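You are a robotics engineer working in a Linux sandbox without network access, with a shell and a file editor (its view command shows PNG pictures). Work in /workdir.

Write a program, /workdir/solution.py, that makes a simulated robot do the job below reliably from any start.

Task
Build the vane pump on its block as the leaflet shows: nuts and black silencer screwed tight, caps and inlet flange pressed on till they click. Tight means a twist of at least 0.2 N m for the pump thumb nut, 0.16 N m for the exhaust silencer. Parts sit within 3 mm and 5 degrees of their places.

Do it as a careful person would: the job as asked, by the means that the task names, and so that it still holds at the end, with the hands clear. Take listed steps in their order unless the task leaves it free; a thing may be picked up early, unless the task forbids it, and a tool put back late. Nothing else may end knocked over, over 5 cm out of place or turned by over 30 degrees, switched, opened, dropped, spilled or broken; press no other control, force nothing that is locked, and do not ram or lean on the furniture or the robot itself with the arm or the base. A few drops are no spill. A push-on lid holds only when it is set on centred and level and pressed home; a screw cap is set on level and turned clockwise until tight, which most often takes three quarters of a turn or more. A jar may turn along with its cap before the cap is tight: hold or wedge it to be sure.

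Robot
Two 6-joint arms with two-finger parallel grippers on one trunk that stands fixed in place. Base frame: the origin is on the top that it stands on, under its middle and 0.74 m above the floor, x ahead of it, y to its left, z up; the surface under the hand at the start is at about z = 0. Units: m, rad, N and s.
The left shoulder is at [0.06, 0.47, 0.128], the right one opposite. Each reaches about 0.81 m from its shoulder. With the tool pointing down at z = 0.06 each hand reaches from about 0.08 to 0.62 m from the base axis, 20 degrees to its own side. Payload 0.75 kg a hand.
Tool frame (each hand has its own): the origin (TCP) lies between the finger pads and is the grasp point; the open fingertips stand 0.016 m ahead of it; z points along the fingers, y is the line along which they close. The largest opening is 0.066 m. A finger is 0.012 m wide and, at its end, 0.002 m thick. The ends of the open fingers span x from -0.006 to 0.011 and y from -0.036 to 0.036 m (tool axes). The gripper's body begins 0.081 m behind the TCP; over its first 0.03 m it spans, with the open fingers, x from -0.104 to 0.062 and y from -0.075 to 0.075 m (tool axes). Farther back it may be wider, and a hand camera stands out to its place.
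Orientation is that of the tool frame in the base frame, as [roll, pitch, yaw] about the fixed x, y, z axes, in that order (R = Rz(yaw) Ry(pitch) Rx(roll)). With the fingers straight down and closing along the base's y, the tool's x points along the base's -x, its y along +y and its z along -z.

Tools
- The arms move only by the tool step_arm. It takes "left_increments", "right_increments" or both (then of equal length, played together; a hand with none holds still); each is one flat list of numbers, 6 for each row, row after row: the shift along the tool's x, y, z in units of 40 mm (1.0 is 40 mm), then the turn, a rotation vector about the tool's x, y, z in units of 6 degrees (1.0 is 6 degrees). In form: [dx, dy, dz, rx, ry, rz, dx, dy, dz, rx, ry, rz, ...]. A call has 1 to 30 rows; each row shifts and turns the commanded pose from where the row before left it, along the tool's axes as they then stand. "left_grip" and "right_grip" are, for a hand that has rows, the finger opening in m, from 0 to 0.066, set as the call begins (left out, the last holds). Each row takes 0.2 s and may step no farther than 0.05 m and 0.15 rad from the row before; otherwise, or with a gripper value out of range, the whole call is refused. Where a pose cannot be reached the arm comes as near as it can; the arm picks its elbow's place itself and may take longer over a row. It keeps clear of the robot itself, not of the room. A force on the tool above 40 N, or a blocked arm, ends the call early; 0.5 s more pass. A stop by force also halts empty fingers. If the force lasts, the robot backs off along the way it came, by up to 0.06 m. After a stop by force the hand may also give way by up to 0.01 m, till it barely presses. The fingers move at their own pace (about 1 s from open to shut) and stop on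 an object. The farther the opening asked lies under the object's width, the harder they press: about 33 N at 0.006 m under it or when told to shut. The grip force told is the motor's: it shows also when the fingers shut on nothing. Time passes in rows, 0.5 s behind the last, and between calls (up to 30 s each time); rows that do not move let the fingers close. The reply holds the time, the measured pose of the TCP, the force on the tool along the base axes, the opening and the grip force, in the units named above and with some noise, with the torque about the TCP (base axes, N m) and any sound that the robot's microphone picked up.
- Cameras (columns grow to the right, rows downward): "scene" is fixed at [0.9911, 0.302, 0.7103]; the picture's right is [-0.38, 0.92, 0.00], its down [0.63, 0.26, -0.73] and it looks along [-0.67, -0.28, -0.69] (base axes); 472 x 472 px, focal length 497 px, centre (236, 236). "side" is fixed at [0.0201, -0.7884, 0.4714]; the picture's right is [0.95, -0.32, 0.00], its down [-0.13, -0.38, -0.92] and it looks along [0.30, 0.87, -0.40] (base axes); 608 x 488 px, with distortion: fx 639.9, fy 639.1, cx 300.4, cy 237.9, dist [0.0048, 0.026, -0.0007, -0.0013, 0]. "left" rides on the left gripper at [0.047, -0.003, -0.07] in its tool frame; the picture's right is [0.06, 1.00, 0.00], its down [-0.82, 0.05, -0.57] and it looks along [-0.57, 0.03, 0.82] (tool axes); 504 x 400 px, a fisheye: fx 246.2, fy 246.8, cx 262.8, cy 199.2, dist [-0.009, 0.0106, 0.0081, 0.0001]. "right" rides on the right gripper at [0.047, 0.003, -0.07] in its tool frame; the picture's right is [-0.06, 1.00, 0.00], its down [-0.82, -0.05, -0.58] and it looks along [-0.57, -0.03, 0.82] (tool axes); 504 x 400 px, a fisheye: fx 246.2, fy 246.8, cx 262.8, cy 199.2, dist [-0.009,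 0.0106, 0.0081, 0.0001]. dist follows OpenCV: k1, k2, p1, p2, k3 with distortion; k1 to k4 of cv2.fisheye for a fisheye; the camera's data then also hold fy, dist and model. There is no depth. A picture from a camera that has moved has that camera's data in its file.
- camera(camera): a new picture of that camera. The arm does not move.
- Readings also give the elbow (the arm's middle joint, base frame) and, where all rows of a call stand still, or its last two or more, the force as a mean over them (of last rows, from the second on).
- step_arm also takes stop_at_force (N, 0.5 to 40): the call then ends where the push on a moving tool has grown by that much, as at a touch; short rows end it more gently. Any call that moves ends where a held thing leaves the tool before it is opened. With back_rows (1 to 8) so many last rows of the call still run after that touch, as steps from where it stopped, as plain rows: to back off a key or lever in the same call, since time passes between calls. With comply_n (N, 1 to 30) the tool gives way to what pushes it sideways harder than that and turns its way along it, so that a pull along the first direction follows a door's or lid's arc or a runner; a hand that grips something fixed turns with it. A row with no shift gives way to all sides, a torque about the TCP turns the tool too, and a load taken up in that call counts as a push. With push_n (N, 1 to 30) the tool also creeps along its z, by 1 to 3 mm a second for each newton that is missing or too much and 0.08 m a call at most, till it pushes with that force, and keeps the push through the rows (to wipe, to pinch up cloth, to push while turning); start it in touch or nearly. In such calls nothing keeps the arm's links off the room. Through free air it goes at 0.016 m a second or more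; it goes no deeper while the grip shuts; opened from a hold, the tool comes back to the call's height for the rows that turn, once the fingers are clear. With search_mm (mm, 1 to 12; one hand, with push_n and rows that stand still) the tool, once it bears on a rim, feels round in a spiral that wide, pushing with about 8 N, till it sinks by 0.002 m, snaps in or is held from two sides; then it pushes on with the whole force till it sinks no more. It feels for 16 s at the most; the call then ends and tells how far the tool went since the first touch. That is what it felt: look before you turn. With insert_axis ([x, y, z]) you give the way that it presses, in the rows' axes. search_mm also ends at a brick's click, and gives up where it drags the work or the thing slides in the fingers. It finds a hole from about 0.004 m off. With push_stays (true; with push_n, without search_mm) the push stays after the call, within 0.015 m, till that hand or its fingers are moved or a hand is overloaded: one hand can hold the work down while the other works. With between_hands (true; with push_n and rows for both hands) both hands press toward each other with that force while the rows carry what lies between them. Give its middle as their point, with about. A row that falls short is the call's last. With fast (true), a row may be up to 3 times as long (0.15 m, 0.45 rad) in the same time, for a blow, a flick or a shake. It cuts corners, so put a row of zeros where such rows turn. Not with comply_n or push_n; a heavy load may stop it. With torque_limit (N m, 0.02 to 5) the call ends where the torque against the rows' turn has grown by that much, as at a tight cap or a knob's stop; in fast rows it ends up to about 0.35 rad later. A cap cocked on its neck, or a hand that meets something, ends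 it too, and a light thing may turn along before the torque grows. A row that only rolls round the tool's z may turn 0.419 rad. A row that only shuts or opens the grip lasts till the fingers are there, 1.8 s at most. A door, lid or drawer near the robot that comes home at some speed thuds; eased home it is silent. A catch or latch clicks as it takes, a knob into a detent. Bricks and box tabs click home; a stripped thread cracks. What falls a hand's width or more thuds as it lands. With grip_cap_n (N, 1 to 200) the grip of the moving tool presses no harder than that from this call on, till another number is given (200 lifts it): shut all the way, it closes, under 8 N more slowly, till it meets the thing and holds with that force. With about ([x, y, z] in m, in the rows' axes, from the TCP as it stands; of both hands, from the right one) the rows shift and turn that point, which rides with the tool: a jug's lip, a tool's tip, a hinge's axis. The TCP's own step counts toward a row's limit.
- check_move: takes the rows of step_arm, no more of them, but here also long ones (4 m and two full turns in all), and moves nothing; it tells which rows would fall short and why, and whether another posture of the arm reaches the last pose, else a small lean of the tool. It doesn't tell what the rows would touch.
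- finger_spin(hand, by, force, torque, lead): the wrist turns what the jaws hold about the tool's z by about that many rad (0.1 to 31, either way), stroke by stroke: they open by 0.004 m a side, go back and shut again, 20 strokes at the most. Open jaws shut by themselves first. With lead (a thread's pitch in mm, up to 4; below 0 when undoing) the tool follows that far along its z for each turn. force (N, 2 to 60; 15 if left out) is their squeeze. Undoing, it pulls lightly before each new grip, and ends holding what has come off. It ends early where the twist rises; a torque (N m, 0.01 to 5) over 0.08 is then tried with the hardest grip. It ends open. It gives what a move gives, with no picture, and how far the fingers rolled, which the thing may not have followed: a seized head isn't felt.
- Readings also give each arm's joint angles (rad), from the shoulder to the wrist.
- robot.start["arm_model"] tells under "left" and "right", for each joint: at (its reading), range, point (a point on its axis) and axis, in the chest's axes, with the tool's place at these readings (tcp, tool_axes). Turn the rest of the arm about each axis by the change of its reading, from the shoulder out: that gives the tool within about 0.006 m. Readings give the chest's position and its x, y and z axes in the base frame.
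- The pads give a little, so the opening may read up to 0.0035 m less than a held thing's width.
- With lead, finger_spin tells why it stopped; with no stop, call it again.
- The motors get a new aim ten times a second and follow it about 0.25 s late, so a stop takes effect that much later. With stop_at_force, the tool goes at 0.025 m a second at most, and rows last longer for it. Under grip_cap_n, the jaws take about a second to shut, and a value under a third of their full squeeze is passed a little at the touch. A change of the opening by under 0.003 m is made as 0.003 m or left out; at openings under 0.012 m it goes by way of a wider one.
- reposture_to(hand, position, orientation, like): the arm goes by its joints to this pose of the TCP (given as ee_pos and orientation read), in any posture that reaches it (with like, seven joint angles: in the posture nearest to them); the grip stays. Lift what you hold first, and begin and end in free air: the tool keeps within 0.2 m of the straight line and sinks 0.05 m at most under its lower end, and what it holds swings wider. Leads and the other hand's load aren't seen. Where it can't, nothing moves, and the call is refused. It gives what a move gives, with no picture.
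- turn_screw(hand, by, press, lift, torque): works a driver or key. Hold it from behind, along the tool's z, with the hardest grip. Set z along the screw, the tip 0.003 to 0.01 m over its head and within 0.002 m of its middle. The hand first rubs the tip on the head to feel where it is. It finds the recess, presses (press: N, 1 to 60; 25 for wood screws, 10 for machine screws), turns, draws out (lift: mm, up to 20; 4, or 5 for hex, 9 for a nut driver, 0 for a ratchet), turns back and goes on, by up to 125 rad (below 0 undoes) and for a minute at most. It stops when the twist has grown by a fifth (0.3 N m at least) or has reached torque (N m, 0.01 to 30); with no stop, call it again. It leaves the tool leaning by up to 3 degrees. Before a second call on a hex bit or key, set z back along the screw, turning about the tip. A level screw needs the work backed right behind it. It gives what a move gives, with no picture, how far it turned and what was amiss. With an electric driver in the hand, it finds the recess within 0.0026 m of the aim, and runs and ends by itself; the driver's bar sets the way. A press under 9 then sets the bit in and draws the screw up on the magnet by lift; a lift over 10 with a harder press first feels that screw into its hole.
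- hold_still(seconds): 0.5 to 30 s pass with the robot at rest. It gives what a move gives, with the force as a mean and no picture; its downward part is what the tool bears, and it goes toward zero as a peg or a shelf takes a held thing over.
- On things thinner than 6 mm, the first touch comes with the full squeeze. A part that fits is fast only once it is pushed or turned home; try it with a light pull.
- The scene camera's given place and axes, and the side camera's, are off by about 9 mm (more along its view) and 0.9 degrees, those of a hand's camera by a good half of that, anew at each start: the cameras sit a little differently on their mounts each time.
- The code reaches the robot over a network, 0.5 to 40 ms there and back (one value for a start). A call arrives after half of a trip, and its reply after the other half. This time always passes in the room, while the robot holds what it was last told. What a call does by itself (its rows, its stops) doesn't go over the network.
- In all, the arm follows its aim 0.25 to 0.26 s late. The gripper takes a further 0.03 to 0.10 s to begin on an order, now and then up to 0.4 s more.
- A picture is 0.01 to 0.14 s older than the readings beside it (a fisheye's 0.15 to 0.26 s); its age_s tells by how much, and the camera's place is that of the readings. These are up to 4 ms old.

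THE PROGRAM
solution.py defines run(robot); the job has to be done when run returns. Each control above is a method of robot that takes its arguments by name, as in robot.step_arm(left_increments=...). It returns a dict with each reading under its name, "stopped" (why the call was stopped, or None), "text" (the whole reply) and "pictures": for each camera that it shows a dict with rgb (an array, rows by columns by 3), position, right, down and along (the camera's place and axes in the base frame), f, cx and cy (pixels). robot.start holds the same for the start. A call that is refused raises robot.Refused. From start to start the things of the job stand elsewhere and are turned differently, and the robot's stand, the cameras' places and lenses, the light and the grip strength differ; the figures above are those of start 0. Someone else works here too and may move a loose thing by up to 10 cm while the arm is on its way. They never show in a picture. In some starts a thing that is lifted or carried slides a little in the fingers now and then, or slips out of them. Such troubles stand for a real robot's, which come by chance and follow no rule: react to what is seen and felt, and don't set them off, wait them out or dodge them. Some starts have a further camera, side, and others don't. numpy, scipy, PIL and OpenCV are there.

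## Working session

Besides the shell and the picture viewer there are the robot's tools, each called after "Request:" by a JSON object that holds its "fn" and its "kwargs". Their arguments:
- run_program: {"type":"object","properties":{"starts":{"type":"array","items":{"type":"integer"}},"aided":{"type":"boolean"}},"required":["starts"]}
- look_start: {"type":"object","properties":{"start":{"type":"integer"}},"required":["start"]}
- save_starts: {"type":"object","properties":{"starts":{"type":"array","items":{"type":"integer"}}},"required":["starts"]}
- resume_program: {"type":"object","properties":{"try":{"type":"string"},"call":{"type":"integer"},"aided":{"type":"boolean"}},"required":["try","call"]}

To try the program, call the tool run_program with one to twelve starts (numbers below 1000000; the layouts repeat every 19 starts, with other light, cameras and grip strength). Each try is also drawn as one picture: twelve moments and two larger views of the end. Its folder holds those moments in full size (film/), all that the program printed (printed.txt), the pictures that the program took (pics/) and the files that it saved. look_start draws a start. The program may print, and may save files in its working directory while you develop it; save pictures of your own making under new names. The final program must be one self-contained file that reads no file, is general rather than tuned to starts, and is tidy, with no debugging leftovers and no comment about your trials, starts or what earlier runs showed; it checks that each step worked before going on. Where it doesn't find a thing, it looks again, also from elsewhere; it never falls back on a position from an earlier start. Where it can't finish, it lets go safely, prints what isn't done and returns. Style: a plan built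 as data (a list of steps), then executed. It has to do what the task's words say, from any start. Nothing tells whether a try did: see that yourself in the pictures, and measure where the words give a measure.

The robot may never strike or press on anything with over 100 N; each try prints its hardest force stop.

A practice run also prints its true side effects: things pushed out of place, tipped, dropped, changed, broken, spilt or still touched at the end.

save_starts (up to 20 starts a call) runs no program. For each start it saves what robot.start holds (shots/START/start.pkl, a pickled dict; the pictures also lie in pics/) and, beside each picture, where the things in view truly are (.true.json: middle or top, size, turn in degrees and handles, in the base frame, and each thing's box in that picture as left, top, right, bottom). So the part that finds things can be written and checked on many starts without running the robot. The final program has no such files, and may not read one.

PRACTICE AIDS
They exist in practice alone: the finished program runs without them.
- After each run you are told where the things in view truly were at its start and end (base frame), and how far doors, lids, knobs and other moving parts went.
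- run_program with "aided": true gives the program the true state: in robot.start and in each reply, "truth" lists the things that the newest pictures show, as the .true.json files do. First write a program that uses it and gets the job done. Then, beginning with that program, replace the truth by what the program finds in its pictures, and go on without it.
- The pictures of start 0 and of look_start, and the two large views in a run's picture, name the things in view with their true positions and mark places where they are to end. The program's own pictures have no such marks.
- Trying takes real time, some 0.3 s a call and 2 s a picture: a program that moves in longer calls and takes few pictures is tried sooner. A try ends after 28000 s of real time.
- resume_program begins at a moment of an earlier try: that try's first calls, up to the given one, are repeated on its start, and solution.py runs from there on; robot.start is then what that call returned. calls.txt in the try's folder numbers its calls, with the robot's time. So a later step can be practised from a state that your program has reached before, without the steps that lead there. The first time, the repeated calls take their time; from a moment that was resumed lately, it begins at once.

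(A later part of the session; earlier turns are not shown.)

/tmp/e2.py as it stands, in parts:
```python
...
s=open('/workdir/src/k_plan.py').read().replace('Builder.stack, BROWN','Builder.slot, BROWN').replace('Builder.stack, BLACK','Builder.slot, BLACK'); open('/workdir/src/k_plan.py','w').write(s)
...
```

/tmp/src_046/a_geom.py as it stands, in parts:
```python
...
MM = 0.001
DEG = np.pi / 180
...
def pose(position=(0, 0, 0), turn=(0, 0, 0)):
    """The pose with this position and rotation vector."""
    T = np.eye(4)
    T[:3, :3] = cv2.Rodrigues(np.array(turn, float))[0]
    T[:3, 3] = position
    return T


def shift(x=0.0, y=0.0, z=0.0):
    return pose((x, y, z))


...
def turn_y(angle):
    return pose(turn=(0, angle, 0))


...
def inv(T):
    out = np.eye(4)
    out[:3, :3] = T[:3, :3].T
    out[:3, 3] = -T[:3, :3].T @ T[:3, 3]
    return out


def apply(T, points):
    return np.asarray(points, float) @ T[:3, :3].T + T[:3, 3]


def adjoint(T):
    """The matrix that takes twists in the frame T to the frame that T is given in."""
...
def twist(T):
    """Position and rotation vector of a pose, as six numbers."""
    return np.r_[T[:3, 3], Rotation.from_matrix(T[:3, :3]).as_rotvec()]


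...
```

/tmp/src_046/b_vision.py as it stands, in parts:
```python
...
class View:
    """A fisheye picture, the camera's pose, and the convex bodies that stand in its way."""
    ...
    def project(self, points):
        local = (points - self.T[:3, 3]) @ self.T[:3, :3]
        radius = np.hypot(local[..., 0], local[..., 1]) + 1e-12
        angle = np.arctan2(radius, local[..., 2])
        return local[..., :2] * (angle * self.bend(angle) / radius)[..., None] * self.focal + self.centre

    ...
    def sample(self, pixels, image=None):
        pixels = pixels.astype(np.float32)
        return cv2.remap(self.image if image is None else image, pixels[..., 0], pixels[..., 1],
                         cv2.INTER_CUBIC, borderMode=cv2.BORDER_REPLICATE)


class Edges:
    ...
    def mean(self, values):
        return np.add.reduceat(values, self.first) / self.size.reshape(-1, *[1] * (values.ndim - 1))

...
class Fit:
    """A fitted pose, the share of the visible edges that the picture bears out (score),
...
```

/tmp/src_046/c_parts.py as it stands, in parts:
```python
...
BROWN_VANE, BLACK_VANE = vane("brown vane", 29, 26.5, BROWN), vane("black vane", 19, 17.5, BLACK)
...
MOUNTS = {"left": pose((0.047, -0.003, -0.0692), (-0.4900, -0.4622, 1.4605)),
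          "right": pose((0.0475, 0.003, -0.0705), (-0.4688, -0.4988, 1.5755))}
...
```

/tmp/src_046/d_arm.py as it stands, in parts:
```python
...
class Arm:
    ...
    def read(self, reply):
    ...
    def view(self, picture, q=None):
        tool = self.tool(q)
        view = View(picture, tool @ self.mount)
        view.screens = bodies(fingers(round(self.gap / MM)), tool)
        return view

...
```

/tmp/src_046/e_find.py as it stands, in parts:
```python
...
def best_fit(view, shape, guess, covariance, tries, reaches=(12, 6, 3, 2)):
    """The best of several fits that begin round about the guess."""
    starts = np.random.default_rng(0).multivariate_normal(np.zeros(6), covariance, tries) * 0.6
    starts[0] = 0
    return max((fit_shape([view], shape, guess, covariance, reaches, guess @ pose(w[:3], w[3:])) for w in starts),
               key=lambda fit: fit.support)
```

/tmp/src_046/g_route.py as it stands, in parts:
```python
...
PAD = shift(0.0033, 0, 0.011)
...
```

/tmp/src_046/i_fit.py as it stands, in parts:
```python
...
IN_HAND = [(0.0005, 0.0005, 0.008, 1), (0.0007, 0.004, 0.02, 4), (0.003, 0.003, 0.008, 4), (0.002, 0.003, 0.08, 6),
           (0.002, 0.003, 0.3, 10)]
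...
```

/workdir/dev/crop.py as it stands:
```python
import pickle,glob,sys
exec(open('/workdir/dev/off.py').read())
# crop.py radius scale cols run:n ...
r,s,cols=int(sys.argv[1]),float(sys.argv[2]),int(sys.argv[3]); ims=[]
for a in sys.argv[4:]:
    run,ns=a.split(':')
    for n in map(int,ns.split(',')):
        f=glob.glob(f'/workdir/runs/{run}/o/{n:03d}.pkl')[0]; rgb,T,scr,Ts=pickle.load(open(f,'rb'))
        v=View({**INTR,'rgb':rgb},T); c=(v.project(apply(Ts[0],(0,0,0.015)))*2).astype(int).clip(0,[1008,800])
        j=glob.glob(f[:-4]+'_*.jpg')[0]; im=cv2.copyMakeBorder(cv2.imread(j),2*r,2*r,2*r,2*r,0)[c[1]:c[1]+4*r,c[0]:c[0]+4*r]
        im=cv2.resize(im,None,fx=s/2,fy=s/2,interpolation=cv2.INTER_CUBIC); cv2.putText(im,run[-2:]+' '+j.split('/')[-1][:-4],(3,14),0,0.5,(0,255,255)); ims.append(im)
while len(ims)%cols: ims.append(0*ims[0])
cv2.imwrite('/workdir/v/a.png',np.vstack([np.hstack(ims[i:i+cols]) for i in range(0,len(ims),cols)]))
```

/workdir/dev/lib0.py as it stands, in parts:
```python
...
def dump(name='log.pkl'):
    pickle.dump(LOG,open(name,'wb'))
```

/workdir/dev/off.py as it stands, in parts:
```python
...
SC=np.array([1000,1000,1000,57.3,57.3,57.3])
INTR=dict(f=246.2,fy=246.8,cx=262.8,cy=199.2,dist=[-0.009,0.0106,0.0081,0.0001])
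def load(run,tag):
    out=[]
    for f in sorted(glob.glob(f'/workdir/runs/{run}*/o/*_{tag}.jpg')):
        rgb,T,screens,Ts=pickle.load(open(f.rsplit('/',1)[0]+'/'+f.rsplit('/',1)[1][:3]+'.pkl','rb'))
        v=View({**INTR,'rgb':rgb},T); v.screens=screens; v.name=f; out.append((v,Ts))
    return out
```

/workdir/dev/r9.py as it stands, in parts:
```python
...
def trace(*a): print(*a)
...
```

```bash
cd /workdir; cat runs/046_start310/trace.txt | cut -c1-200 | sed -n '/slot the black/,$p' | head -120
```

```text
[438] ===== slot the black vane
[438] route black vane ['left 0/0 (0.2,0.8) [0.35 0.06]']
[445] refit black vane 0.75 0.64 [ 0.52  0.11 -0.31  0.01  0.02 -0.42] 28
[447] refit black vane 0.78 0.64 [ 0.56 -0.57 -0.29  0.04  0.04 -0.16] 29
[450] settle 2 [ 0.54 -0.67  0.37]
[453] held 2.7 10.9 0.73 0.83 [-0.05 -0.33  0.01  0.07  0.95 -0.46] 30
[455] held 2.7 9.2 0.62 0.81 [ 0.28 -0.16  0.12 -0.05  0.07  0.18] 31
[455] block 0.78 126 [-0.62  0.05  0.01  0.06  0.08 -0.09] 32
[458] settle 2 [-0.46  1.77 -2.62]
[459] held 2.7 4.4 0.63 0.37 [-0.03 -0.16  1.92 -0.02 -0.02 -0.02] 33
[459] block 0.82 120 [-0.18  0.63  0.23  0.16  0.03 -0.08] 34
[461] settle 2 [-0.29 -0.01 -0.32]
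[462] lower 95 [-1.38  1.35 -2.6 ] [ 5.  -8.9 10.5]
[463] lower 92 [ 0.01 -0.11  0.8 ] [-11.4  15.1  -2.4]
[464] lower 89 [ 0.1   1.02 -1.86] [-8.4 13.9 -1.7]
[465] lower 86 [0.27 0.44 1.03] [-4.4  5.   2.2]
[466] lower 83 [ 0.4   0.85 -1.14] [0.7 0.4 5.6]
[467] lower 80 [ 0.68  0.7  -0.38] [  7.2 -10.6  14.6]
[468] held 2.7 2.0 0.68 0.16 [-0.06  0.05 -0.03 -0.   -0.    0.02] 35
[468] block 0.82 111 [ 0.12 -0.16 -0.19 -0.    0.11 -0.11] 36
[468] INSERTED [ 0.38  1.62 -4.9   0.2  -0.15 -0.18]
[468] aside 0.58 [('tall ro', 91.0, 0), ('short r', 90.0, 0), ('brown v', 91.0, 0), ('brown v', -89.0, 0), ('black v', -94.0, 2)]
[469] drawn -0.29 -0.52
[473] pinch 0.0 [('tall ro', 91.0, 0), ('short r', 89.0, 0), ('brown v', 91.0, 0), ('brown v', -89.0, 0), ('black v', -91.0, 0)]
[478] block 0.78 126 [-0.17  0.07 -0.58  0.03  0.02 -0.17] 37
[478] inspect black vane 0.72 0.59 4 [-0.05  0.15 -0.01 -0.01 -0.   -0.17] [2.6] True 38
[478] rotor 0.96 [28.89  5.76 74.4  -0.   -0.01 -0.83] [('tall ro', 91.0, 0), ('short r', 89.0, 0), ('brown v', 91.0, 0), ('brown v', -89.0, 0), ('black v', -91.0, 0)]
[478] CHECKPOINT
[478] ===== slot the black vane
[478] route black vane ['left 0/0 (0.2,0.7) [0.32 0.06]']
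[482] refit black vane 0.67 0.64 [ 0.23 -0.44  0.06  0.01  0.02 -1.17] 39
[484] refit black vane 0.69 0.64 [ 0.39 -0.28 -0.17  0.02  0.03 -0.55] 40
[488] settle 3 [ 0.43  0.63 -0.91]
[491] held 2.7 10.2 0.71 0.83 [ 1.85  0.66  1.82 -0.07 -2.96 -0.35] 41
[495] held 2.7 11.8 0.78 0.83 [ 0.49 -0.16 -0.6   0.07  9.22 -0.04] 42
[495] block 0.72 130 [-0.08  0.01  0.35  0.07 -0.04 -0.11] 43
[498] settle 2 [-0.19 -0.23  1.47]
[499] held 2.7 7.4 0.74 0.55 [-0.06  0.06 -0.06 -0.12 -0.   -0.06] 44
[499] block 0.7 156 [ 0.   -0.11  0.16 -0.02 -0.07 -0.05] 45
[501] settle 2 [-0.65  1.06 -0.53]
[502] lower 95 [ 1.91 -1.21  1.66] [-3.5  6.5  1.6]
[503] lower 92 [ 1.72 -0.86  2.84] [ 3.6 -1.8  8.7]
[504] lower 89 [ 1.29  0.75 -0.45] [-0.3  2.   3.2]
[505] lower 86 [0.94 1.24 1.15] [ 4.1 -3.5  6.7]
[506] lower 83 [ 1.3   1.2  -0.39] [ 3.1 -3.   7.5]
[507] lower 80 [1.33 0.6  2.34] [  9.2 -10.4  16.3]
[508] held 2.7 1.0 0.96 0.05 [-0.11  0.06 -0.07  0.11 -0.    0.18] 46
[508] block 0.55 98 [-1.13 -0.46  0.03  0.03 -0.43 -0.03] 47
[508] INSERTED [-2.34 -0.91 -2.46  0.3  -0.22  0.19]
[508] aside 0.84 [('tall ro', 91.0, 0), ('short r', 88.0, 0), ('brown v', 91.0, 0), ('brown v', -89.0, 0), ('black v', -91.0, 0), ('black v', 89.0, 8)]
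[509] drawn -0.42 0.83
[510] drawn -0.42 1.03
[511] drawn -0.42 0.82
[512] drawn -0.42 0.78
[516] pinch 0.0 [('tall ro', 91.0, 0), ('short r', 87.0, 0), ('brown v', 91.0, 0), ('brown v', -89.0, 0), ('black v', -91.0, 0), ('black v', 87.0, 0)]
[521] block 0.62 175 [-1.37 -0.14  0.37  0.12 -0.27 -0.13] 48
[521] inspect black vane 0.88 0.38 3 [-0.01  1.15 -0.28 -0.04 -0.   -0.44] [2.3] True 49
[524] block 0.73 91 [-1.15 -0.2  -0.01  0.07  0.38 -0.15] 50
[524] inspect black vane 0.6 1.0 5 [-0.25  1.03  0.24 -0.04 -0.01 -0.26] [2.9] True 51
[524] rotor 0.89 [29.89  6.48 75.19 -0.03  0.02 -3.8 ] [('tall ro', 91.0, 0), ('short r', 85.0, 0), ('brown v', 91.0, 0), ('brown v', -89.0, 0), ('black v', -91.0, 0), ('black v', 87.0, 0)]
[524] CHECKPOINT
[524] ===== stack the end plate
[524] route end plate ['right 15/15 (0.3,1.2) [0.33 0.05]']
[530] refit end plate 0.82 1.0 [-0.15 -0.5   0.4   0.27 -0.02  0.08] 52
[532] refit end plate 0.83 1.0 [ 0.56 -0.3  -0.71  0.14 -0.1  -0.22] 53
[535] settle 2 [-0.74 -0.31 -0.08]
[538] held 55.4 55.0 0.85 1.0 [-0.1   0.36 -0.06 -0.   -0.01  0.01] 54
[541] held 55.4 55.0 0.86 0.98 [-0.83 -0.09  5.55 -0.01  1.95 -0.02] 55
[541] block 0.83 38 [ 0.6  -0.17  0.09 -0.04 -0.14  0.13] 56
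[544] settle 2 [-2.46 -0.38 -3.9 ]
[545] held 55.4 54.8 0.86 0.98 [-0.01  0.02  0.01  0.07  0.04  0.  ] 57
[545] block 0.81 44 [ 0.69 -0.32 -0.36 -0.09 -0.19  0.15] 58
[547] settle 2 [-1.85 -1.12 -4.29]
[548] lower 116 [-1.35 -0.87  0.32] [14.8 24.3  2.7]
[549] lower 113 [-0.38 -0.85  2.76] [ 1.9  3.9 -0.8]
[550] lower 110 [ 0.38 -0.12 -3.07] [-0.5  0.4  2.3]
[551] lower 107 [-0.63 -0.1   0.62] [ 9.8 17.6 -2. ]
[552] lower 99 [-0.26 -0.41 -2.48] [17.1 28.7  1.7]
[553] lower 91 [ 0.14 -0.02  3.77] [ 7.9 13.6 -0.7]
[554] lower 89 [0.68 0.44 5.3 ] [ -9.1 -16.5   2.4]
[555] held 55.4 45.3 0.84 0.83 [-0.11 -0.02 -0.45  0.06 -0.1   0.02] 59
[555] block 0.71 76 [ 1.02 -0.58  0.32  0.06 -0.21 -0.1 ] 60
[555] INSERTED [ 0.32  0.44  0.03  0.1  -0.12  0.3 ]
[560] block 0.74 102 [ 0.1  -0.93  1.16 -0.02 -0.07  0.04] 61
[560] inspect end plate 0.92 0.85 51 [ 0.38  0.24  0.08  0.06  0.01 -0.12] [47.  47.1 46.3 44.5  4.1  2.7] True 62
```

```bash
cd /workdir; python3 dev/crop.py 50 4 4 046_start310:30,31,33,35,41,42,44,46; cat dev/off.py
```

```text
import glob
for f in sorted(glob.glob('/workdir/src/[a-y]_*.py'))+['/workdir/dev/tools.py']: exec(open(f).read())
SC=np.array([1000,1000,1000,57.3,57.3,57.3])
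INTR=dict(f=246.2,fy=246.8,cx=262.8,cy=199.2,dist=[-0.009,0.0106,0.0081,0.0001])
def load(run,tag):
    out=[]
    for f in sorted(glob.glob(f'/workdir/runs/{run}*/o/*_{tag}.jpg')):
        rgb,T,screens,Ts=pickle.load(open(f.rsplit('/',1)[0]+'/'+f.rsplit('/',1)[1][:3]+'.pkl','rb'))
        v=View({**INTR,'rgb':rgb},T); v.screens=screens; v.name=f; out.append((v,Ts))
    return out
```

View /workdir/v/a.png

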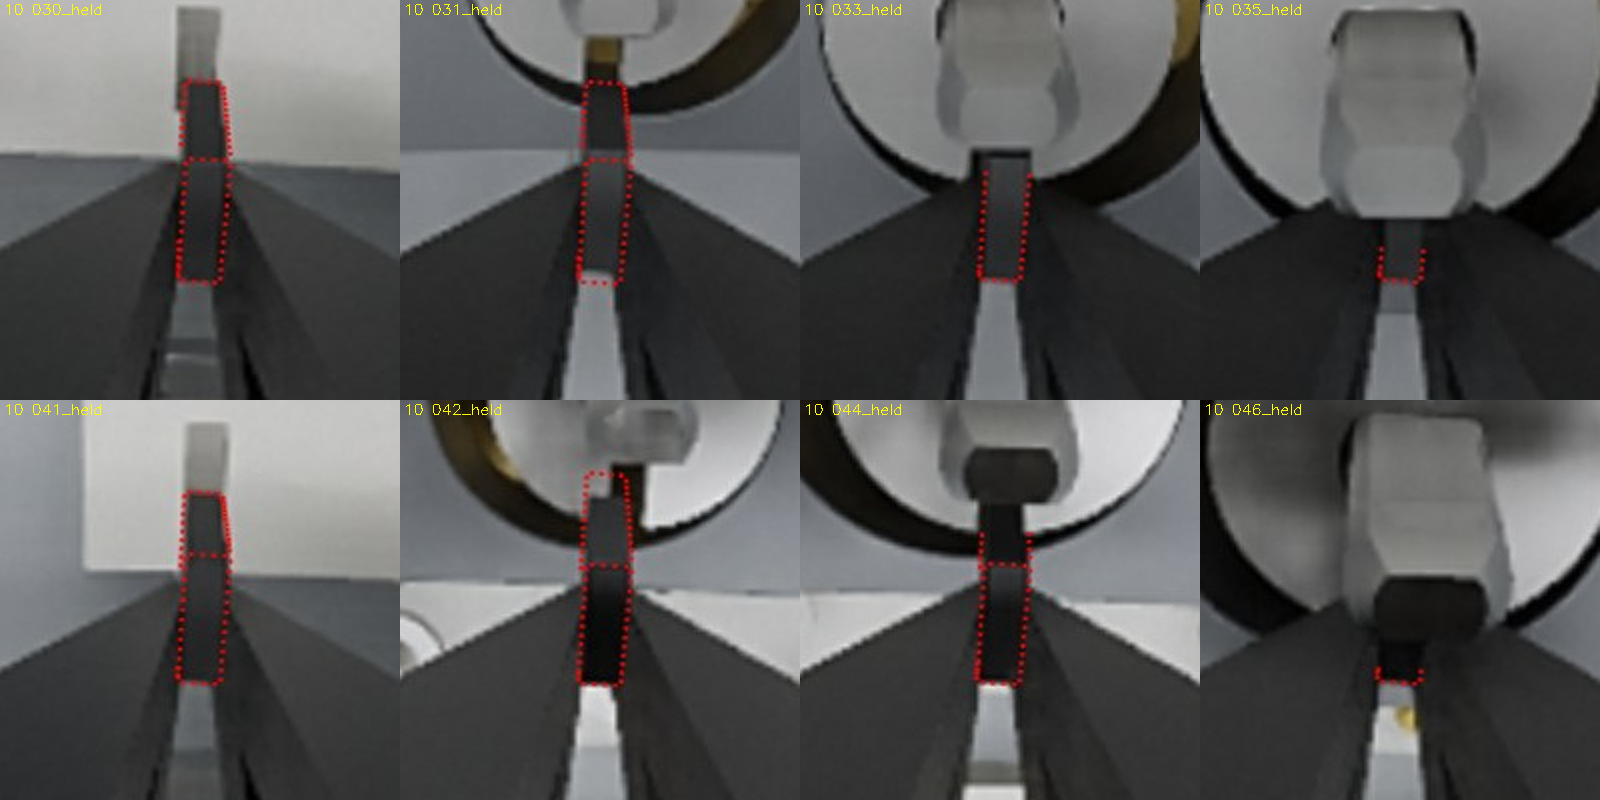

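```bash
cd /workdir; cat > dev/vs.py <<'E'
import glob,re,sys
import numpy as np
rows=[]
for f in sorted(glob.glob('/workdir/runs/0[34]*/trace.txt')):
    run=f.split('/')[-2]
    if int(run[:3])<36: continue
    step=None;seq=[]
    for l in open(f):
        if '=====' in l:
            if seq: rows.append((run,step,seq))
            step=l.strip(); seq=[]
        elif step and 'vane' in step:
            m=re.match(r'\[(\d+)\] held (\S+) (\S+) (\S+) (\S+) \[(.*)\] (\d+)',l)
            if m: seq.append(('h',int(m[7]),float(m[3]),float(m[5]),np.array(m[6].split(),float)))
            elif 'INSERTED' in l: seq.append(('I',l.split('INSERTED')[1].strip()))
            elif 'refit' in l: seq.append(('r',))
            elif 'aside' in l: seq.append(('A',l.strip()[-60:]))
    if seq: rows.append((run,step,seq))
n=0
for run,step,seq in rows:
    big=any(s[0]=='h' and (abs(s[4][4])>3 or abs(s[4][2])>1.5 or abs(s[4][0])>1.5) for s in seq)
    n+=1
    if big:
        print(run,step[-14:],' '.join(f"{s[1]}({s[4][0]:.0f},{s[4][2]:.0f},{s[4][4]:.0f}°)" if s[0]=='h' else s[0] if s[0]!='A' else 'A'+s[1][-22:] for s in seq))
print(n)
E
python3 dev/vs.py | cut -c1-330
```

```text
036_start235 own vane 357.9 r r 25(-1,2,0°) 26(0,0,0°) 28(0,0,0°) 30(0,-0,0°) I
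036_start236 ack vane 820.4 r r 103(-0,2,-0°) 104(0,0,0°) 106(0,0,-0°) 108(-0,-0,-0°) I
036_start237 own vane 352.6 r r 25(-1,2,0°) 26(-0,-0,0°) 28(0,0,0°) 30(-0,0,-0°) I
036_start237 own vane 414.1 r r 38(-1,1,-0°) 39(-0,1,5°) 41(0,0,0°) 43(-0,-0,-0°) I
036_start237 ack vane 693.4 r r 84(-1,2,0°) 85(-0,-0,0°) 87(0,0,-0°) 89(-0,-0,-0°) I
036_start237 ack vane 740.3 r r 95(-0,2,0°) 96(-0,1,7°) 98(-0,-0,-0°) 100(-0,-0,-0°) I
036_start238 ack vane 725.2 r r 101(-1,1,-0°) 102(1,0,0°) 104(0,2,0°) 106(-2,-0,-0°) I
036_start239 own vane 507.2 r r 50(-2,1,-0°) 51(-0,0,0°) 53(0,0,0°) 55(0,0,0°) I
036_start239 ack vane 927.9 r r 137(-2,4,-0°) 138(0,0,-0°) r r 141(-0,0,-0°) 142(0,-0,-0°) r r 145(-1,-0,0°) 146(-0,0,0°) r r 149(-1,0,1°) 150(-0,0,0°) r r 153(0,-1,0°) 154(-0,-0,0°) r r 157(0,-0,0°) 158(-0,-0,0°) r r 161(0,-1,0°) 162(0,0,-0°) r r 165(0,-0,0°) 166(0,-0,0°) r r 169(0,-2,0°) 170(0,0,-0°) r r 173(-0,-0,-0°) 174(-0,
040_start239 ack vane 764.5 r r 92(-1,3,3°) 93(-0,-0,-0°) 95(-0,1,-4°) 97(-0,-0,-0°) I 99(0,0,-0°) 101(-0,0,-0°) 103(-0,-0,-0°) I 105(0,0,-0°) 107(-0,0,-0°) 109(-0,-0,-0°) I A('black v', -91.0, 1)]
040_start239 ack vane 867.8 r r 117(-1,2,1°) 118(-0,-0,0°) 120(1,-1,-2°) 122(-0,-0,-0°) I A ('black v', 90.0, 1)]
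040_start242 own vane 368.7 r r 25(-0,1,0°) 26(0,0,0°) 28(-0,0,-0°) 30(-4,-2,-0°) I A('brown v', -90.0, 1)]
040_start243 own vane 426.7 r r 44(-1,2,0°) 45(0,0,-0°) 47(0,0,0°) 49(0,0,-0°) I A('brown v', -90.0, 0)]
040_start243 ack vane 807.3 r r 109(-1,1,-0°) 110(-0,2,0°) 112(1,-1,-4°) 114(-0,-0,-0°) I A ('black v', 89.0, 4)]
040_start244 own vane 351.7 r r 25(-0,2,0°) 26(-0,-0,0°) 28(0,0,0°) 30(-0,-0,0°) I 32(-0,0,0°) 34(0,0,0°) 36(0,-1,0°) I 38(-1,1,11°) 40(0,-0,0°) 42(-0,-0,-0°) I A('brown v', -94.0, 1)]
040_start244 ack vane 761.0 r r 102(-1,2,0°) 103(0,0,0°) 105(-0,0,-0°) 107(-0,0,0°) I 109(-0,0,0°) 111(-0,0,0°) 113(0,0,0°) I A('black v', -90.0, 1)]
040_start244 ack vane 831.1 r r 119(-0,1,0°) 120(0,-1,3°) 122(0,2,-0°) 124(0,0,0°) I A ('black v', 90.0, 5)]
040_start246 own vane 327.5 r r 25(-1,2,-0°) 26(0,0,0°) 28(-0,-0,-0°) 30(-0,-0,-0°) I A('brown v', -90.0, 0)]
040_start246 own vane 379.6 r r 38(-1,1,-0°) 39(-0,0,3°) 41(0,0,-0°) 43(0,0,-0°) I A('brown v', -91.0, 0)]
040_start246 ack vane 664.9 r r 84(-0,2,-0°) 85(0,0,0°) 87(-0,0,0°) 89(0,0,0°) I A('black v', -90.0, 0)]
040_start246 ack vane 722.5 r r 95(-1,2,-0°) 96(0,-0,4°) 98(-0,-0,0°) 100(0,0,0°) I A ('black v', 89.0, 4)]
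042_start247 own vane 341.5 r r 25(-2,2,22°) 26(1,1,-21°) 28(-0,-0,-0°) 30(0,-0,0°) I A('brown v', -90.0, 1)]
042_start248 own vane 417.4 r r 32(-0,1,0°) 33(-0,0,-0°) 35(0,0,0°) 37(-0,-0,-0°) I 39(-0,-0,4°) 41(-0,0,0°) 43(-0,0,0°) I A('brown v', -90.0, 0)]
042_start248 ack vane 751.2 r r 97(0,1,0°) 98(0,0,0°) 100(-0,0,-0°) 102(-2,2,0°) I 104(0,-1,12°) 106(-0,-0,-0°) 108(-0,-0,-0°) I 110(0,-0,0°) 112(0,0,-0°) 114(-0,-0,-0°) I A('black v', -90.0, 1)]
042_start248 ack vane 849.4 r r 122(0,2,0°) 123(-0,0,-0°) 125(0,0,0°) 127(-0,0,-0°) I A ('black v', 89.0, 1)]
042_start250 own vane 407.2 r r 31(-1,2,0°) 32(0,0,0°) 34(0,-0,0°) 36(0,-0,-0°) I A('brown v', -95.0, 0)]
042_start250 ack vane 794.1 r r 109(-0,1,0°) 110(0,-0,3°) 112(1,-1,-5°) 114(-0,-0,-0°) I A ('black v', 91.0, 2)]
042_start251 own vane 373.1 r r 38(-1,0,0°) 39(0,-1,6°) 41(-0,-0,-0°) 43(0,0,-0°) I 45(0,0,-0°) 47(-0,-0,-0°) 49(0,0,-0°) I A('brown v', -90.0, 0)]
042_start252 ack vane 697.8 r r 88(-1,1,0°) 89(-0,0,7°) 91(0,-0,-2°) 93(-0,-0,-0°) I A('black v', -90.0, 6)]
042_start252 ack vane 758.4 r r 101(-1,2,-0°) 102(-0,0,0°) 104(0,0,-0°) 106(-0,-0,-0°) I A ('black v', 90.0, 0)]
042_start253 own vane 368.1 r r 37(-0,1,0°) 38(-0,2,5°) 40(-0,-0,-0°) 42(0,-0,-0°) I A('brown v', -95.0, 5)]
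042_start253 ack vane 776.1 r r 106(-0,1,0°) 107(-1,1,2°) 109(0,0,-0°) 111(-0,-0,-0°) I 113(-0,-0,5°) 115(-0,0,-0°) 117(-0,-0,-0°) I A('black v', -90.0, 1)]
042_start253 ack vane 848.3 r r 125(-0,1,-0°) 126(-0,2,-0°) 128(0,0,-0°) 130(0,-0,-0°) I A ('black v', 89.0, 0)]
045_start308 ack vane 782.8 r r 107(-0,0,0°) 108(0,-0,3°) 110(-0,-1,12°) 112(-0,-0,-0°) I 114(0,0,0°) 116(1,-1,0°) 118(0,0,0°) I 120(-0,-0,9°) 122(0,2,-15°) r r 125(-0,1,0°) 126(0,-0,2°) 128(0,0,-0°) 130(-0,-0,-0°) I 132(-0,-0,0°) 134(0,0,-0°) 136(-0,-0,-0°) I A ('black v', 89.0, 2)]
045_start312 own vane 513.9 r r 48(-1,2,19°) 49(-0,0,0°) 51(0,1,-18°) r r 54(-0,0,0°) 55(-0,-0,0°) 57(0,-0,0°) 59(0,0,-0°) I A('brown v', -91.0, 0)]
045_start312 ack vane 814.9 r r 100(-0,1,-0°) 101(-0,0,0°) 103(-0,0,0°) 105(-1,1,-0°) I 107(-0,-0,5°) 109(-0,-0,-0°) 111(-0,-0,-0°) I 113(-0,-0,0°) 115(-0,0,0°) 117(0,0,0°) I 119(-0,0,0°) 121(-0,0,0°) 123(-0,-0,-0°) I A('black v', -90.0, 1)]
045_start312 ack vane 934.9 r r 131(-1,2,0°) 132(0,0,0°) 134(0,0,0°) 136(-3,-1,-0°) I A ('black v', 91.0, 2)]
046_start310 the black vane r r 30(-0,0,1°) 31(0,0,0°) 33(-0,2,-0°) 35(-0,-0,-0°) I A('black v', -94.0, 2)]
046_start310 the black vane r r 41(2,2,-3°) 42(0,-1,9°) 44(-0,-0,-0°) 46(-0,-0,-0°) I A ('black v', 89.0, 8)]
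92
```

```bash
cd /workdir; cat > dev/vs2.py <<'E'
import glob,re,sys,pickle
exec(open('/workdir/dev/off.py').read())
np.set_printoptions(precision=1,suppress=True,linewidth=170)
cases=[]
for f in sorted(glob.glob('/workdir/runs/04[0256]*/trace.txt')):
    run=f.split('/')[-2]; step=None; prev=None; side=None
    for l in open(f):
        if '=====' in l: step=l.strip(); prev=None
        elif step and 'vane' in step:
            if 'route' in l: side='left' if "['left" in l else 'right'; multi="', '" in l
            m=re.match(r'\[(\d+)\] held (\S+) (\S+) (\S+) (\S+) \[(.*)\] (\d+)',l)
            if 'refit' in l: prev=[]
            elif m and prev is not None:
                prev.append((int(m[7]),np.array(m[6].split(),float)))
                if len(prev)==2 and not multi: cases.append((run,BROWN_VANE if 'brown' in step else BLACK_VANE,side,prev[:]))
def ld(run,n):
    rgb,T,scr,Ts=pickle.load(open(f'/workdir/runs/{run}/o/{n:03d}.pkl','rb')); return rgb,T,scr,Ts[0]
def fitall(seen,kind,tool,guess,ways):
    to_own = adjoint(inv(guess) @ PAD @ turn_y(np.arctan2(-tool[2, 0], -tool[2, 2])))
    fit = Fit(tool @ guess, support=-np.inf)
    for aside, down, swing, tries in ways:
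        doubt = to_own @ np.diag(np.array([aside, 0.0004, down, 0.008, swing, 0.012]) ** 2) @ to_own.T
        reaches = (14, 8, 4, 2, 2) if tries > 1 else (3, 2, 2)
        further = best_fit(seen, kind.shape, tool @ guess, doubt, tries, reaches)
        if further.support > 1.08 * fit.support + 0.7: fit = further
    return inv(tool)@fit.T
res=[]
for run,kind,side,((n1,d1),(n2,d2)) in cases:
    r1,T1,s1,P1=ld(run,n1); r2,T2,s2,P2=ld(run,n2)
    tool=T2@inv(MOUNTS[side]); tool1=T1@inv(MOUNTS[side])
    held=inv(tool1)@P1
    d=d1/SC; held0=inv(PAD@pose(d[:3],d[3:])@inv(PAD))@held   # before first fit
    held0=pose((held[0,3]*0,0,0))@held0
    out=[]
    comp=View({**INTR,'rgb':np.maximum(r1,r2)},T2); comp.screens=s2
    one=View({**INTR,'rgb':r2},T2); one.screens=s2
    v1=View({**INTR,'rgb':r1},T1); v1.screens=s1
    held0[1,3]=held[1,3]
    base=fitall(v1,kind,tool1,held0,IN_HAND[2:3])
    rel=lambda H: (twist(inv(PAD)@H@inv(base)@PAD)*SC)[[0,2,4]]
    out.append(rel(fitall(one,kind,tool,base,IN_HAND[:2])))
    for v in (one,comp):
        for sw in (0,12,-12):
            out.append(rel(fitall(v,kind,tool,PAD@turn_y(sw*DEG)@inv(PAD)@base,IN_HAND)))
    res.append(out)
    print(run[-3:],n2,kind.name[:5],(twist(inv(PAD)@base@inv(held0)@PAD)*SC)[[0,2,4]],out[0],np.array(out)[1:,2])
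res=np.array(res); print((np.abs(res[:,1:,2])>5).mean(0), np.abs(res[:,1:,2]).mean(0))
E
time python3 dev/vs2.py
```

```text
239 26 brown [-0.8  1.1 -0. ] [-0.  -0.   0.1] [ 0.1  0.5  0.4  0.   0.1 -0.7]
239 39 brown [-0.3  0.7  0.1] [-0.1 -0.   0.1] [0.1 2.9 2.8 0.1 1.2 1.1]
239 93 black [-1.1  1.9  0.1] [0.  0.1 0. ] [ 0.   0.5 -7.5  0.1  1.1 -7.4]
239 118 black [-0.7  1.4  0.1] [-0.2 -0.1  0. ] [  0.    2.4   2.3   0.6   0.8 -12.1]
240 28 brown [-0.1 -0.4 -0. ] [-0.2 -0.   0. ] [ 0.  14.1  2.4 -0.  -0.1 -2.5]
240 41 brown [-0.6  0.9  0.1] [-0.1  0.   0.1] [ 3.   6.9  3.2  0.1 11.9  0.7]
240 107 black [-0.7  1.4  0.1] [-0.  -0.   0.1] [  0.1   1.4   1.2   0.1   6.3 -12. ]
240 130 black [ 0.1  1.1 -0. ] [-0.1 -0.   0. ] [ 0.   6.1  1.7  0.1 12.   1.6]
241 26 brown [-1.   0.7  0.1] [-0.1  0.   0.1] [0.1 1.2 1.  0.1 1.4 0.6]
241 39 brown [-0.   0.7  0.1] [-0.   0.1  0.1] [0.1 4.2 0.9 0.1 4.8 0.6]
241 90 black [-0.2 -0.3  0. ] [ 0.1  0.1 -0. ] [-0.  12.  -0.6  0.   0.3  0. ]
241 101 black [-0.9 -0.4  0. ] [ 0.  -0.1  0.1] [2.7 4.1 2.7 0.1 1.4 1.2]
242 26 brown [-0.3  1.2  0.1] [0.  0.1 0. ] [ 0.  12.   0.2  0.1 28.8  0.8]
242 37 brown [-0.8  1.2  0.2] [-0.1 -0.  -0. ] [-0.  12.   1.2  0.1 12.   1.7]
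242 87 black [-0.6  1.   0. ] [-0.1 -0.   0.1] [ 0.1  2.2  1.9  0.1 12.   1.8]
242 104 black [-0.2 -0.  -0. ] [-0.1 -0.1  0.1] [  0.1  12.  -12.    0.1   6.8 -12. ]
243 26 brown [-0.2  0.9  0.1] [-0.   0.   0.1] [ 0.1  1.3  1.2  0.1 19.7  1.3]
243 45 brown [-0.7  1.8  0.1] [ 0.   0.1 -0. ] [-0.   3.1 -0.7  0.  12.1 -0.6]
243 97 black [-0.8  1.1  0. ] [-0.1  0.   0. ] [ 0.   2.7  2.4  0.1 12.  -6.9]
243 110 black [-0.9  1.4 -0. ] [0.  1.8 0.1] [  0.1  12.3 -12.   -0.5  -1.7  -1.7]
244 26 brown [-0.1  1.6  0.1] [-0.1 -0.   0. ] [0.  6.2 0.3 0.1 0.7 0.6]
244 51 brown [-0.4  1.5  0.1] [-0.1 -0.   0.1] [ 0.1  5.4  1.2  0.1 12.   1.3]
244 103 black [-0.7  2.1  0. ] [-0.   0.   0.1] [0.1 3.9 2.2 0.1 1.9 1.6]
244 120 black [-0.4  1.4  0.1] [-0.1 -0.  -0. ] [ 3.7 11.9 -0.4  0.   0.6  0.3]
245 30 brown [-0.8  1.1  0. ] [ 0.   0.1 -0. ] [-0.   0.2  0.1  0.  13.3  0.3]
245 43 brown [-0.4  1.1  0.1] [-0.1 -0.  -0.1] [ 2.   7.8 -0.4  0.1  6.8  0.5]
245 89 black [-0.   0.1 -0. ] [-0.   0.1 -0. ] [-0.   0.2 -5.5 -0.   1.9 -0. ]
245 100 black [-0.4  0.8 -0.1] [-0.2 -0.1 -0. ] [-0.   8.4 -0.   0.   0.7  0.5]
246 26 brown [-1.2  1.8 -0. ] [0.1 0.  0. ] [ 0.  16.2  0.4 -0.  11.9  0. ]
246 39 brown [-0.5  1.2 -0. ] [-0.2 -0.  -0.1] [ 3.1 12.   3.3 -0.  12.   0.9]
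246 85 black [-0.2  1.8 -0. ] [0.  0.1 0. ] [ 0.  11.9  0.3  0.   2.5  0.7]
246 96 black [-1.1  1.7 -0.1] [-0.1 -0.  -0. ] [ -0.   12.  -12.    0.1  12.    1. ]
247 26 brown [-0.6  1.4  0. ] [-0.1 -0.1  0.1] [ 0.1  0.7  0.6  1.7 20.6  1.9]
247 39 brown [-0.4  1.4  0. ] [-0.1 -0.1  0.1] [0.1 6.9 1.  0.1 1.  0.9]
247 91 black [-1.1  1.4  0.1] [-0.  -0.   0.1] [ 0.1 11.9  1.1  0.1 11.9  1.2]
247 104 black [ 0.6  1.4 -0.1] [-0.2 -0.1 -0. ] [-0.   5.2 -9.5  0.1  1.3  1. ]
248 33 brown [-0.2  0.9  0.1] [-0.   0.1 -0.1] [-0.1  4.1 -1.9  0.1  0.7  0.6]
248 52 brown [-0.7  1.   0. ] [-0.2 -0.   0. ] [ 0.   9.   0.4  0.   0.5 -0.4]
248 98 black [0.3 0.7 0.1] [0.  0.1 0. ] [0.  0.6 0.5 0.  5.2 0.6]
248 123 black [0.2 1.8 0. ] [-0.1  0.  -0.1] [ 0.1  5.6  0.8 -0.   2.2  1.9]
250 32 brown [-0.7  1.9  0.1] [0.1 0.  0. ] [ 0.  12.2  0.3  0.   0.3 -0.6]
250 45 brown [-0.   1.1  0.1] [-0.1 -0.   0.1] [0.1 4.  1.2 0.1 1.2 1.1]
250 97 black [-0.7  1.3  0.1] [0.  0.1 0. ] [  0.    1.4 -12.    0.1  11.8 -12. ]
250 110 black [-0.3  1.6  0.1] [0. 0. 0.] [ 0.  12.   2.5  0.   0.9  0.7]
251 26 brown [-0.4  0.5  0.1] [0. 0. 0.] [ 0.  12.   0.2  0.1  0.8  0.7]
251 39 brown [-0.7  0.3  0. ] [-0.3 -0.1 -0.1] [2.  8.7 2.2 0.  6.8 0.5]
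251 109 black [0.1 0.1 0.1] [0. 0. 0.] [0.  8.4 0.3 0.  0.9 0.7]
251 120 black [ 0.8 -0.2  0. ] [ 0.1 -0.   0. ] [0.  2.9 2.7 0.1 2.9 1.2]
252 26 brown [-1.3  0.7 -0. ] [-0.1  0.  -0. ] [-0.   5.2  0.4 -0.  12.   0.2]
252 39 brown [-0.3  1.2  0. ] [ 0.  -0.   0.1] [ 0.1 11.6  1.   0.1  1.1  1. ]
252 89 black [-0.6  0.9  0. ] [0.2 0.1 0. ] [ 0.  11.9  4.4  0.  12.1 -0.4]
252 102 black [-0.7  1.5 -0. ] [-0.  -0.   0.1] [ 0.1 12.1  1.9  0.  12.   0.4]
253 38 brown [-0.2  0.7  0.1] [0.1 0.2 0.1] [4.5 5.4 4.9 0.1 1.2 1. ]
253 51 brown [-0.3  1.1  0. ] [-0.  -0.   0.1] [ 0.1  4.7  1.   0.  12.   0.5]
253 107 black [-0.3  0.9  0.1] [0.1 0.1 0.1] [  1.6  11.9  -1.3   0.1  11.9 -12. ]
253 126 black [-0.4  1.5  0.1] [-0.2  2.1 -0.3] [ -0.3   6.6 -12.   -0.3  12.   -1. ]
308 32 brown [0.3 0.7 0.1] [-0.   0.  -0.1] [-0.1  3.3  3.3  0.   0.6  0.4]
308 51 brown [-0.5  0.2  0.1] [-0.2 -0.   0. ] [0.  3.6 0.5 0.1 4.2 0.6]
308 97 black [ 0.   0.4 -0. ] [-0.2 -0.1  0.1] [ 0.1  1.6  1.2 -0.   4.2 -0.2]
308 108 black [-0.1  0.3  0. ] [-0.1 -0.   0. ] [ 2.5  7.5 -9.6  0.   0.7  0.4]
308 126 black [-0.5  0.7  0. ] [0.1 0.  0.1] [  2.3   2.7  -8.4   0.1  12.  -12. ]
310 26 brown [-0.1  1.1  0. ] [ 0.   0.1 -0.1] [-0.1 12.   3.8  0.   0.2  0.2]
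310 39 brown [-0.2  0.5  0. ] [-0.2  0.  -0.1] [1.9 8.  2.1 0.  0.2 0.5]
312 30 brown [-0.5  1.7  0.1] [-0.  -0.   0.1] [ 0.1  1.2  1.1  0.1 12.   0.7]
312 49 brown [-1.3  1.   0.1] [-0.  0.  0.] [ 0.   0.3  0.2  0.  19.3 -0.6]
312 55 brown [-0.4  0.5  0.1] [-0.2 -0.   0. ] [0.  3.2 3.2 0.1 3.9 1.1]
312 101 black [-0.4  1.5 -0.1] [-0.2  0.   0. ] [ 0.  12.   3.3  0.  12.   0.8]
312 132 black [-0.6  2.3  0. ] [0.3 0.2 0.1] [ 0.1 12.  -5.2  0.1 12.1 -5.8]
310 31 black [0.  0.  0.1] [ 0.7  0.4 -0. ] [-0.  -0.6 -0.8  0.  -2.1 -3.4]
310 42 black [ 0.9  2.9 -0. ] [ 0.1  0.1 -0.1] [-0.1 12.  -5.1 -0.1 12.  -1.5]
[0.  0.6 0.2 0.  0.5 0.1] [0.5 6.6 2.8 0.1 6.6 2.1]
real	2m18.048s
user	2m16.833s
sys	0m0.248s
```

```bash
cd /workdir; cat > dev/vs3.py <<'E'
src=open('/workdir/dev/vs2.py').read()
exec(src[:src.index('res=[]')])
def ends(view,tool,eye):
    out=[];prof=[]
    middle=np.arctan2(*(PAD[:3,3]-eye)[[0,2]])
    for way in (1,-1):
        angles=middle+way*np.arange(0,0.3,0.002)
        pts=eye*[1,0,1]+0.1*np.c_[np.sin(angles),0*angles,np.cos(angles)]
        px=view.project(apply(tool,pts[:,None]+np.outer((-0.8,0,0.8),(0,MM,0))))
        blue=view.sample(px)[...,2].mean(1)+30
        jump=blue[5:]/np.maximum.accumulate(blue)[:-5]
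        k=np.argmax(jump>TH); k+=np.argmax(np.diff(blue)[k:k+8])
        out.append(angles[k]+way*0.001); prof.append((blue,k,view.sample(px).mean(1)))
    return np.array(out),prof
TH=float(sys.argv[1])
rows=[];res=[]
import os
if not os.path.exists('/tmp/vb.pkl'):
  B=[]
  for run,kind,side,((n1,d1),(n2,d2)) in cases:
    r1,T1,s1,P1=ld(run,n1); tool1=T1@inv(MOUNTS[side]); held=inv(tool1)@P1
    d=d1/SC; held0=inv(PAD@pose(d[:3],d[3:])@inv(PAD))@held; held0[1,3]=held[1,3]
    v1=View({**INTR,'rgb':r1},T1); v1.screens=s1
    B.append(fitall(v1,kind,tool1,held0,IN_HAND[2:3]))
  pickle.dump(B,open('/tmp/vb.pkl','wb'))
B=pickle.load(open('/tmp/vb.pkl','rb'))
for base,(run,kind,side,((n1,d1),(n2,d2))) in zip(B,cases):
    r1,T1,s1,P1=ld(run,n1); r2,T2,s2,P2=ld(run,n2)
    tool=T2@inv(MOUNTS[side])@shift(y=base[1,3]); eye=MOUNTS[side][:3,3]
    o=[];strip=[]
    c=apply(base,[(x,0,z) for x in (-0.0065,0.0065) for z in (0,kind.height)])-eye; a=np.arctan2(c[:,0],c[:,2])
    for rgb in (r1,r2,np.maximum(r1,r2)):
        e,prof=ends(View({**INTR,'rgb':rgb},T2),tool,eye)
        o.append((e-[a.max(),a.min()])*246)
        s=np.r_[prof[1][2][::-1],prof[0][2]].clip(0,255); s=np.repeat(s[None],4,0); s[:2,149-prof[1][1]]=s[:2,150+prof[0][1]]=(255,0,0); strip.append(s)
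    rows+=strip+[np.zeros((2,300,3))+(0,0,255)]; res.append(o)
    print(run[-3:],n2,kind.name[:5],*o)
res=np.array(res); print((np.abs(res)>2.5).mean(0),np.median(res,0))
im=np.vstack(rows).astype(np.uint8)[:,:,::-1]; h=len(im)//2
cv2.imwrite('/workdir/v/a.png',cv2.resize(np.hstack([im[:h],im[h:2*h]]),None,fx=2.5,fy=2.5,interpolation=0))
E
time python3 dev/vs3.py 1.3
```

```text
239 26 brown [ 0.2 39.4] [0.2 0.1] [ 0.2 -0.4]
239 39 brown [ 0.3 35.1] [0.3 0.2] [0.3 0.2]
239 93 black [ 1.6 31.7] [ 0.7 -0.3] [ 0.7 -0.3]
239 118 black [ 1.9 35.2] [ 6.8 -0.2] [ 7.3 -1.2]
240 28 brown [ 0.5 23. ] [ 1.5 -0.6] [ 0.5 -0.6]
240 41 brown [ 0.5 20.8] [-0.5  0.1] [ 0.5 -0.4]
240 107 black [ 0.6 20.8] [14.4 -0.4] [ 0.6 -0.4]
240 130 black [-0.  16.6] [-22.7  -0.2] [-0.  -0.6]
241 26 brown [-27.7  16.4] [-26.7  -0.4] [-27.7  -0.4]
241 39 brown [-28.4  17.8] [-19.1   0.6] [-28.4   0.6]
241 90 black [-0.  16.5] [13.3 -0.2] [-0.  -0.2]
241 101 black [-0.4  0.4] [-19.6   0.4] [ 0.6 -0.1]
242 26 brown [0.2 0.5] [11.   0.5] [0.2 0.5]
242 37 brown [ 0.9 -0. ] [-18.2  -0.5] [ 0.9 -0. ]
242 87 black [-0.2 14.8] [ 9.7 -0.5] [-0.2 -0.5]
242 104 black [0.2 0.4] [29.2 -0. ] [0.2 0.4]
243 26 brown [1.  0.3] [1.  0.3] [1.  0.3]
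243 45 brown [0.8 0.6] [3.3 0.6] [0.8 0.6]
243 97 black [ 0.4 22.5] [12.7 -0.6] [ 0.4 -0.6]
243 110 black [ 0.6 -0.2] [-19.6   3.2] [0.6 2.7]
244 26 brown [ 0.5 13.8] [5.  0.1] [0.5 0.1]
244 51 brown [ 0.4 18.9] [ 9.7 -0.3] [ 0.4 -0.3]
244 103 black [ 0.3 16.8] [-26.7   0.1] [1.3 0.1]
244 120 black [ 1.5 15.6] [11.9  0.3] [1.5 0.3]
245 30 brown [-0.1 -0.2] [-0.1 -0.2] [-0.1 -0.2]
245 43 brown [-0.2 -0.6] [-17.9   0.4] [-0.2  0.4]
245 89 black [-0.2 -0.3] [12.1  0.7] [-0.2  0.7]
245 100 black [-0.3 -0.4] [-19.    0.6] [-0.3 -0.4]
246 26 brown [-0.2  0.5] [13.6  0.5] [-0.2  0.5]
246 39 brown [-0.  10.9] [-17.7   1. ] [-0.  0.]
246 85 black [-0.1 -0. ] [14.7 -0. ] [-0.1 -0. ]
246 96 black [0.2 0.3] [-18.    0.3] [-17.5   0.3]
247 26 brown [ 0.6 15.6] [-20.6   0.4] [ 0.6 -0.6]
247 39 brown [ 0.6 14.8] [-20.6   0.5] [ 0.6 -0.5]
247 91 black [21.3 14.8] [16.9 -0.5] [21.8 -0.5]
247 104 black [-0.1 -0.3] [-20.3   0.7] [19.6 -0.3]
248 33 brown [ 1.  10.8] [13.8  0.5] [1.  0.5]
248 52 brown [ 0.6 16.8] [-19.6   0. ] [0.6 0. ]
248 98 black [0.4 0.2] [12.7  0.2] [0.4 0.2]
248 123 black [0.4 0.2] [-20.2   0.7] [0.4 0.2]
250 32 brown [ 0.3 31.7] [  0.3 -21.4] [ 0.3 31.7]
250 45 brown [ 0.8 31.6] [ 0.8 -0.3] [ 0.8 -0.3]
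250 97 black [ 3.3 29.5] [10.2 30.4] [ 3.3 29.5]
250 110 black [ 3.7 24.2] [-21.9   1. ] [-21.4   0.1]
251 26 brown [ 0.2 -0.2] [10.1 -0.2] [ 0.2 -0.2]
251 39 brown [-0.2  0. ] [-17.9   0. ] [-0.2  0. ]
251 109 black [-0.1  0.3] [13.7  0.3] [-0.1  0.3]
251 120 black [ 0.4 -0.1] [-19.2  -0.1] [ 0.4 -0.1]
252 26 brown [ 0.  -0.1] [10.9 -0.1] [ 0.  -0.1]
252 39 brown [-0.1  0.2] [-15.3   0.7] [0.9 0.2]
252 89 black [0.  0.2] [11.8  0.2] [0.  0.2]
252 102 black [-0.  -0.1] [-16.8  -0.1] [-0.  -0.1]
253 38 brown [ 0.8 12.4] [4.7 1.1] [0.8 1.1]
253 51 brown [ 0.5 13.4] [4.4 0.1] [ 0.5 -0.4]
253 107 black [ 0.6 14.8] [11.4  1. ] [0.6 0.5]
253 126 black [0.2 0.6] [-16.6   3.1] [-16.6   2.6]
308 32 brown [0.2 7.9] [ 3.1 -0.4] [ 0.2 -0.4]
308 51 brown [-0.2 14.2] [-18.9   0.4] [-0.2  0.4]
308 97 black [-0.1  9.1] [-0.1 -0.7] [-0.1 -0.7]
308 108 black [-0.2  8.1] [-18.4   0.2] [-0.2  0.2]
308 126 black [-18.    0.9] [-33.2   0.9] [0.7 0.9]
310 26 brown [ -0.1 -21.8] [ 4.3 -0.1] [-0.1 -0.1]
310 39 brown [ 0.1 14.1] [-19.6  -0.1] [ 0.5 -0.1]
312 30 brown [ 0.4 12.9] [0.4 0.1] [0.4 0.1]
312 49 brown [ 0.2 10.3] [0.2 0.5] [0.2 0.5]
312 55 brown [-19.2   0.7] [-19.2  -0.3] [-19.2   0.7]
312 101 black [-0.3 10.2] [15.  -0.2] [-39.1  -0.2]
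312 132 black [0.1 0.4] [-14.2   4.4] [1.1 4.4]
310 31 black [ 0.7 -0. ] [13.   3.4] [0.7 3.4]
310 42 black [-0.3  0.4] [-0.3  1.4] [-0.3  0.9]
[[0.1 0.6]
 [0.8 0.1]
 [0.2 0.1]] [[0.2 9.6]
 [0.3 0.2]
 [0.3 0.1]]
real	0m5.312s
user	0m5.083s
sys	0m0.318s
```

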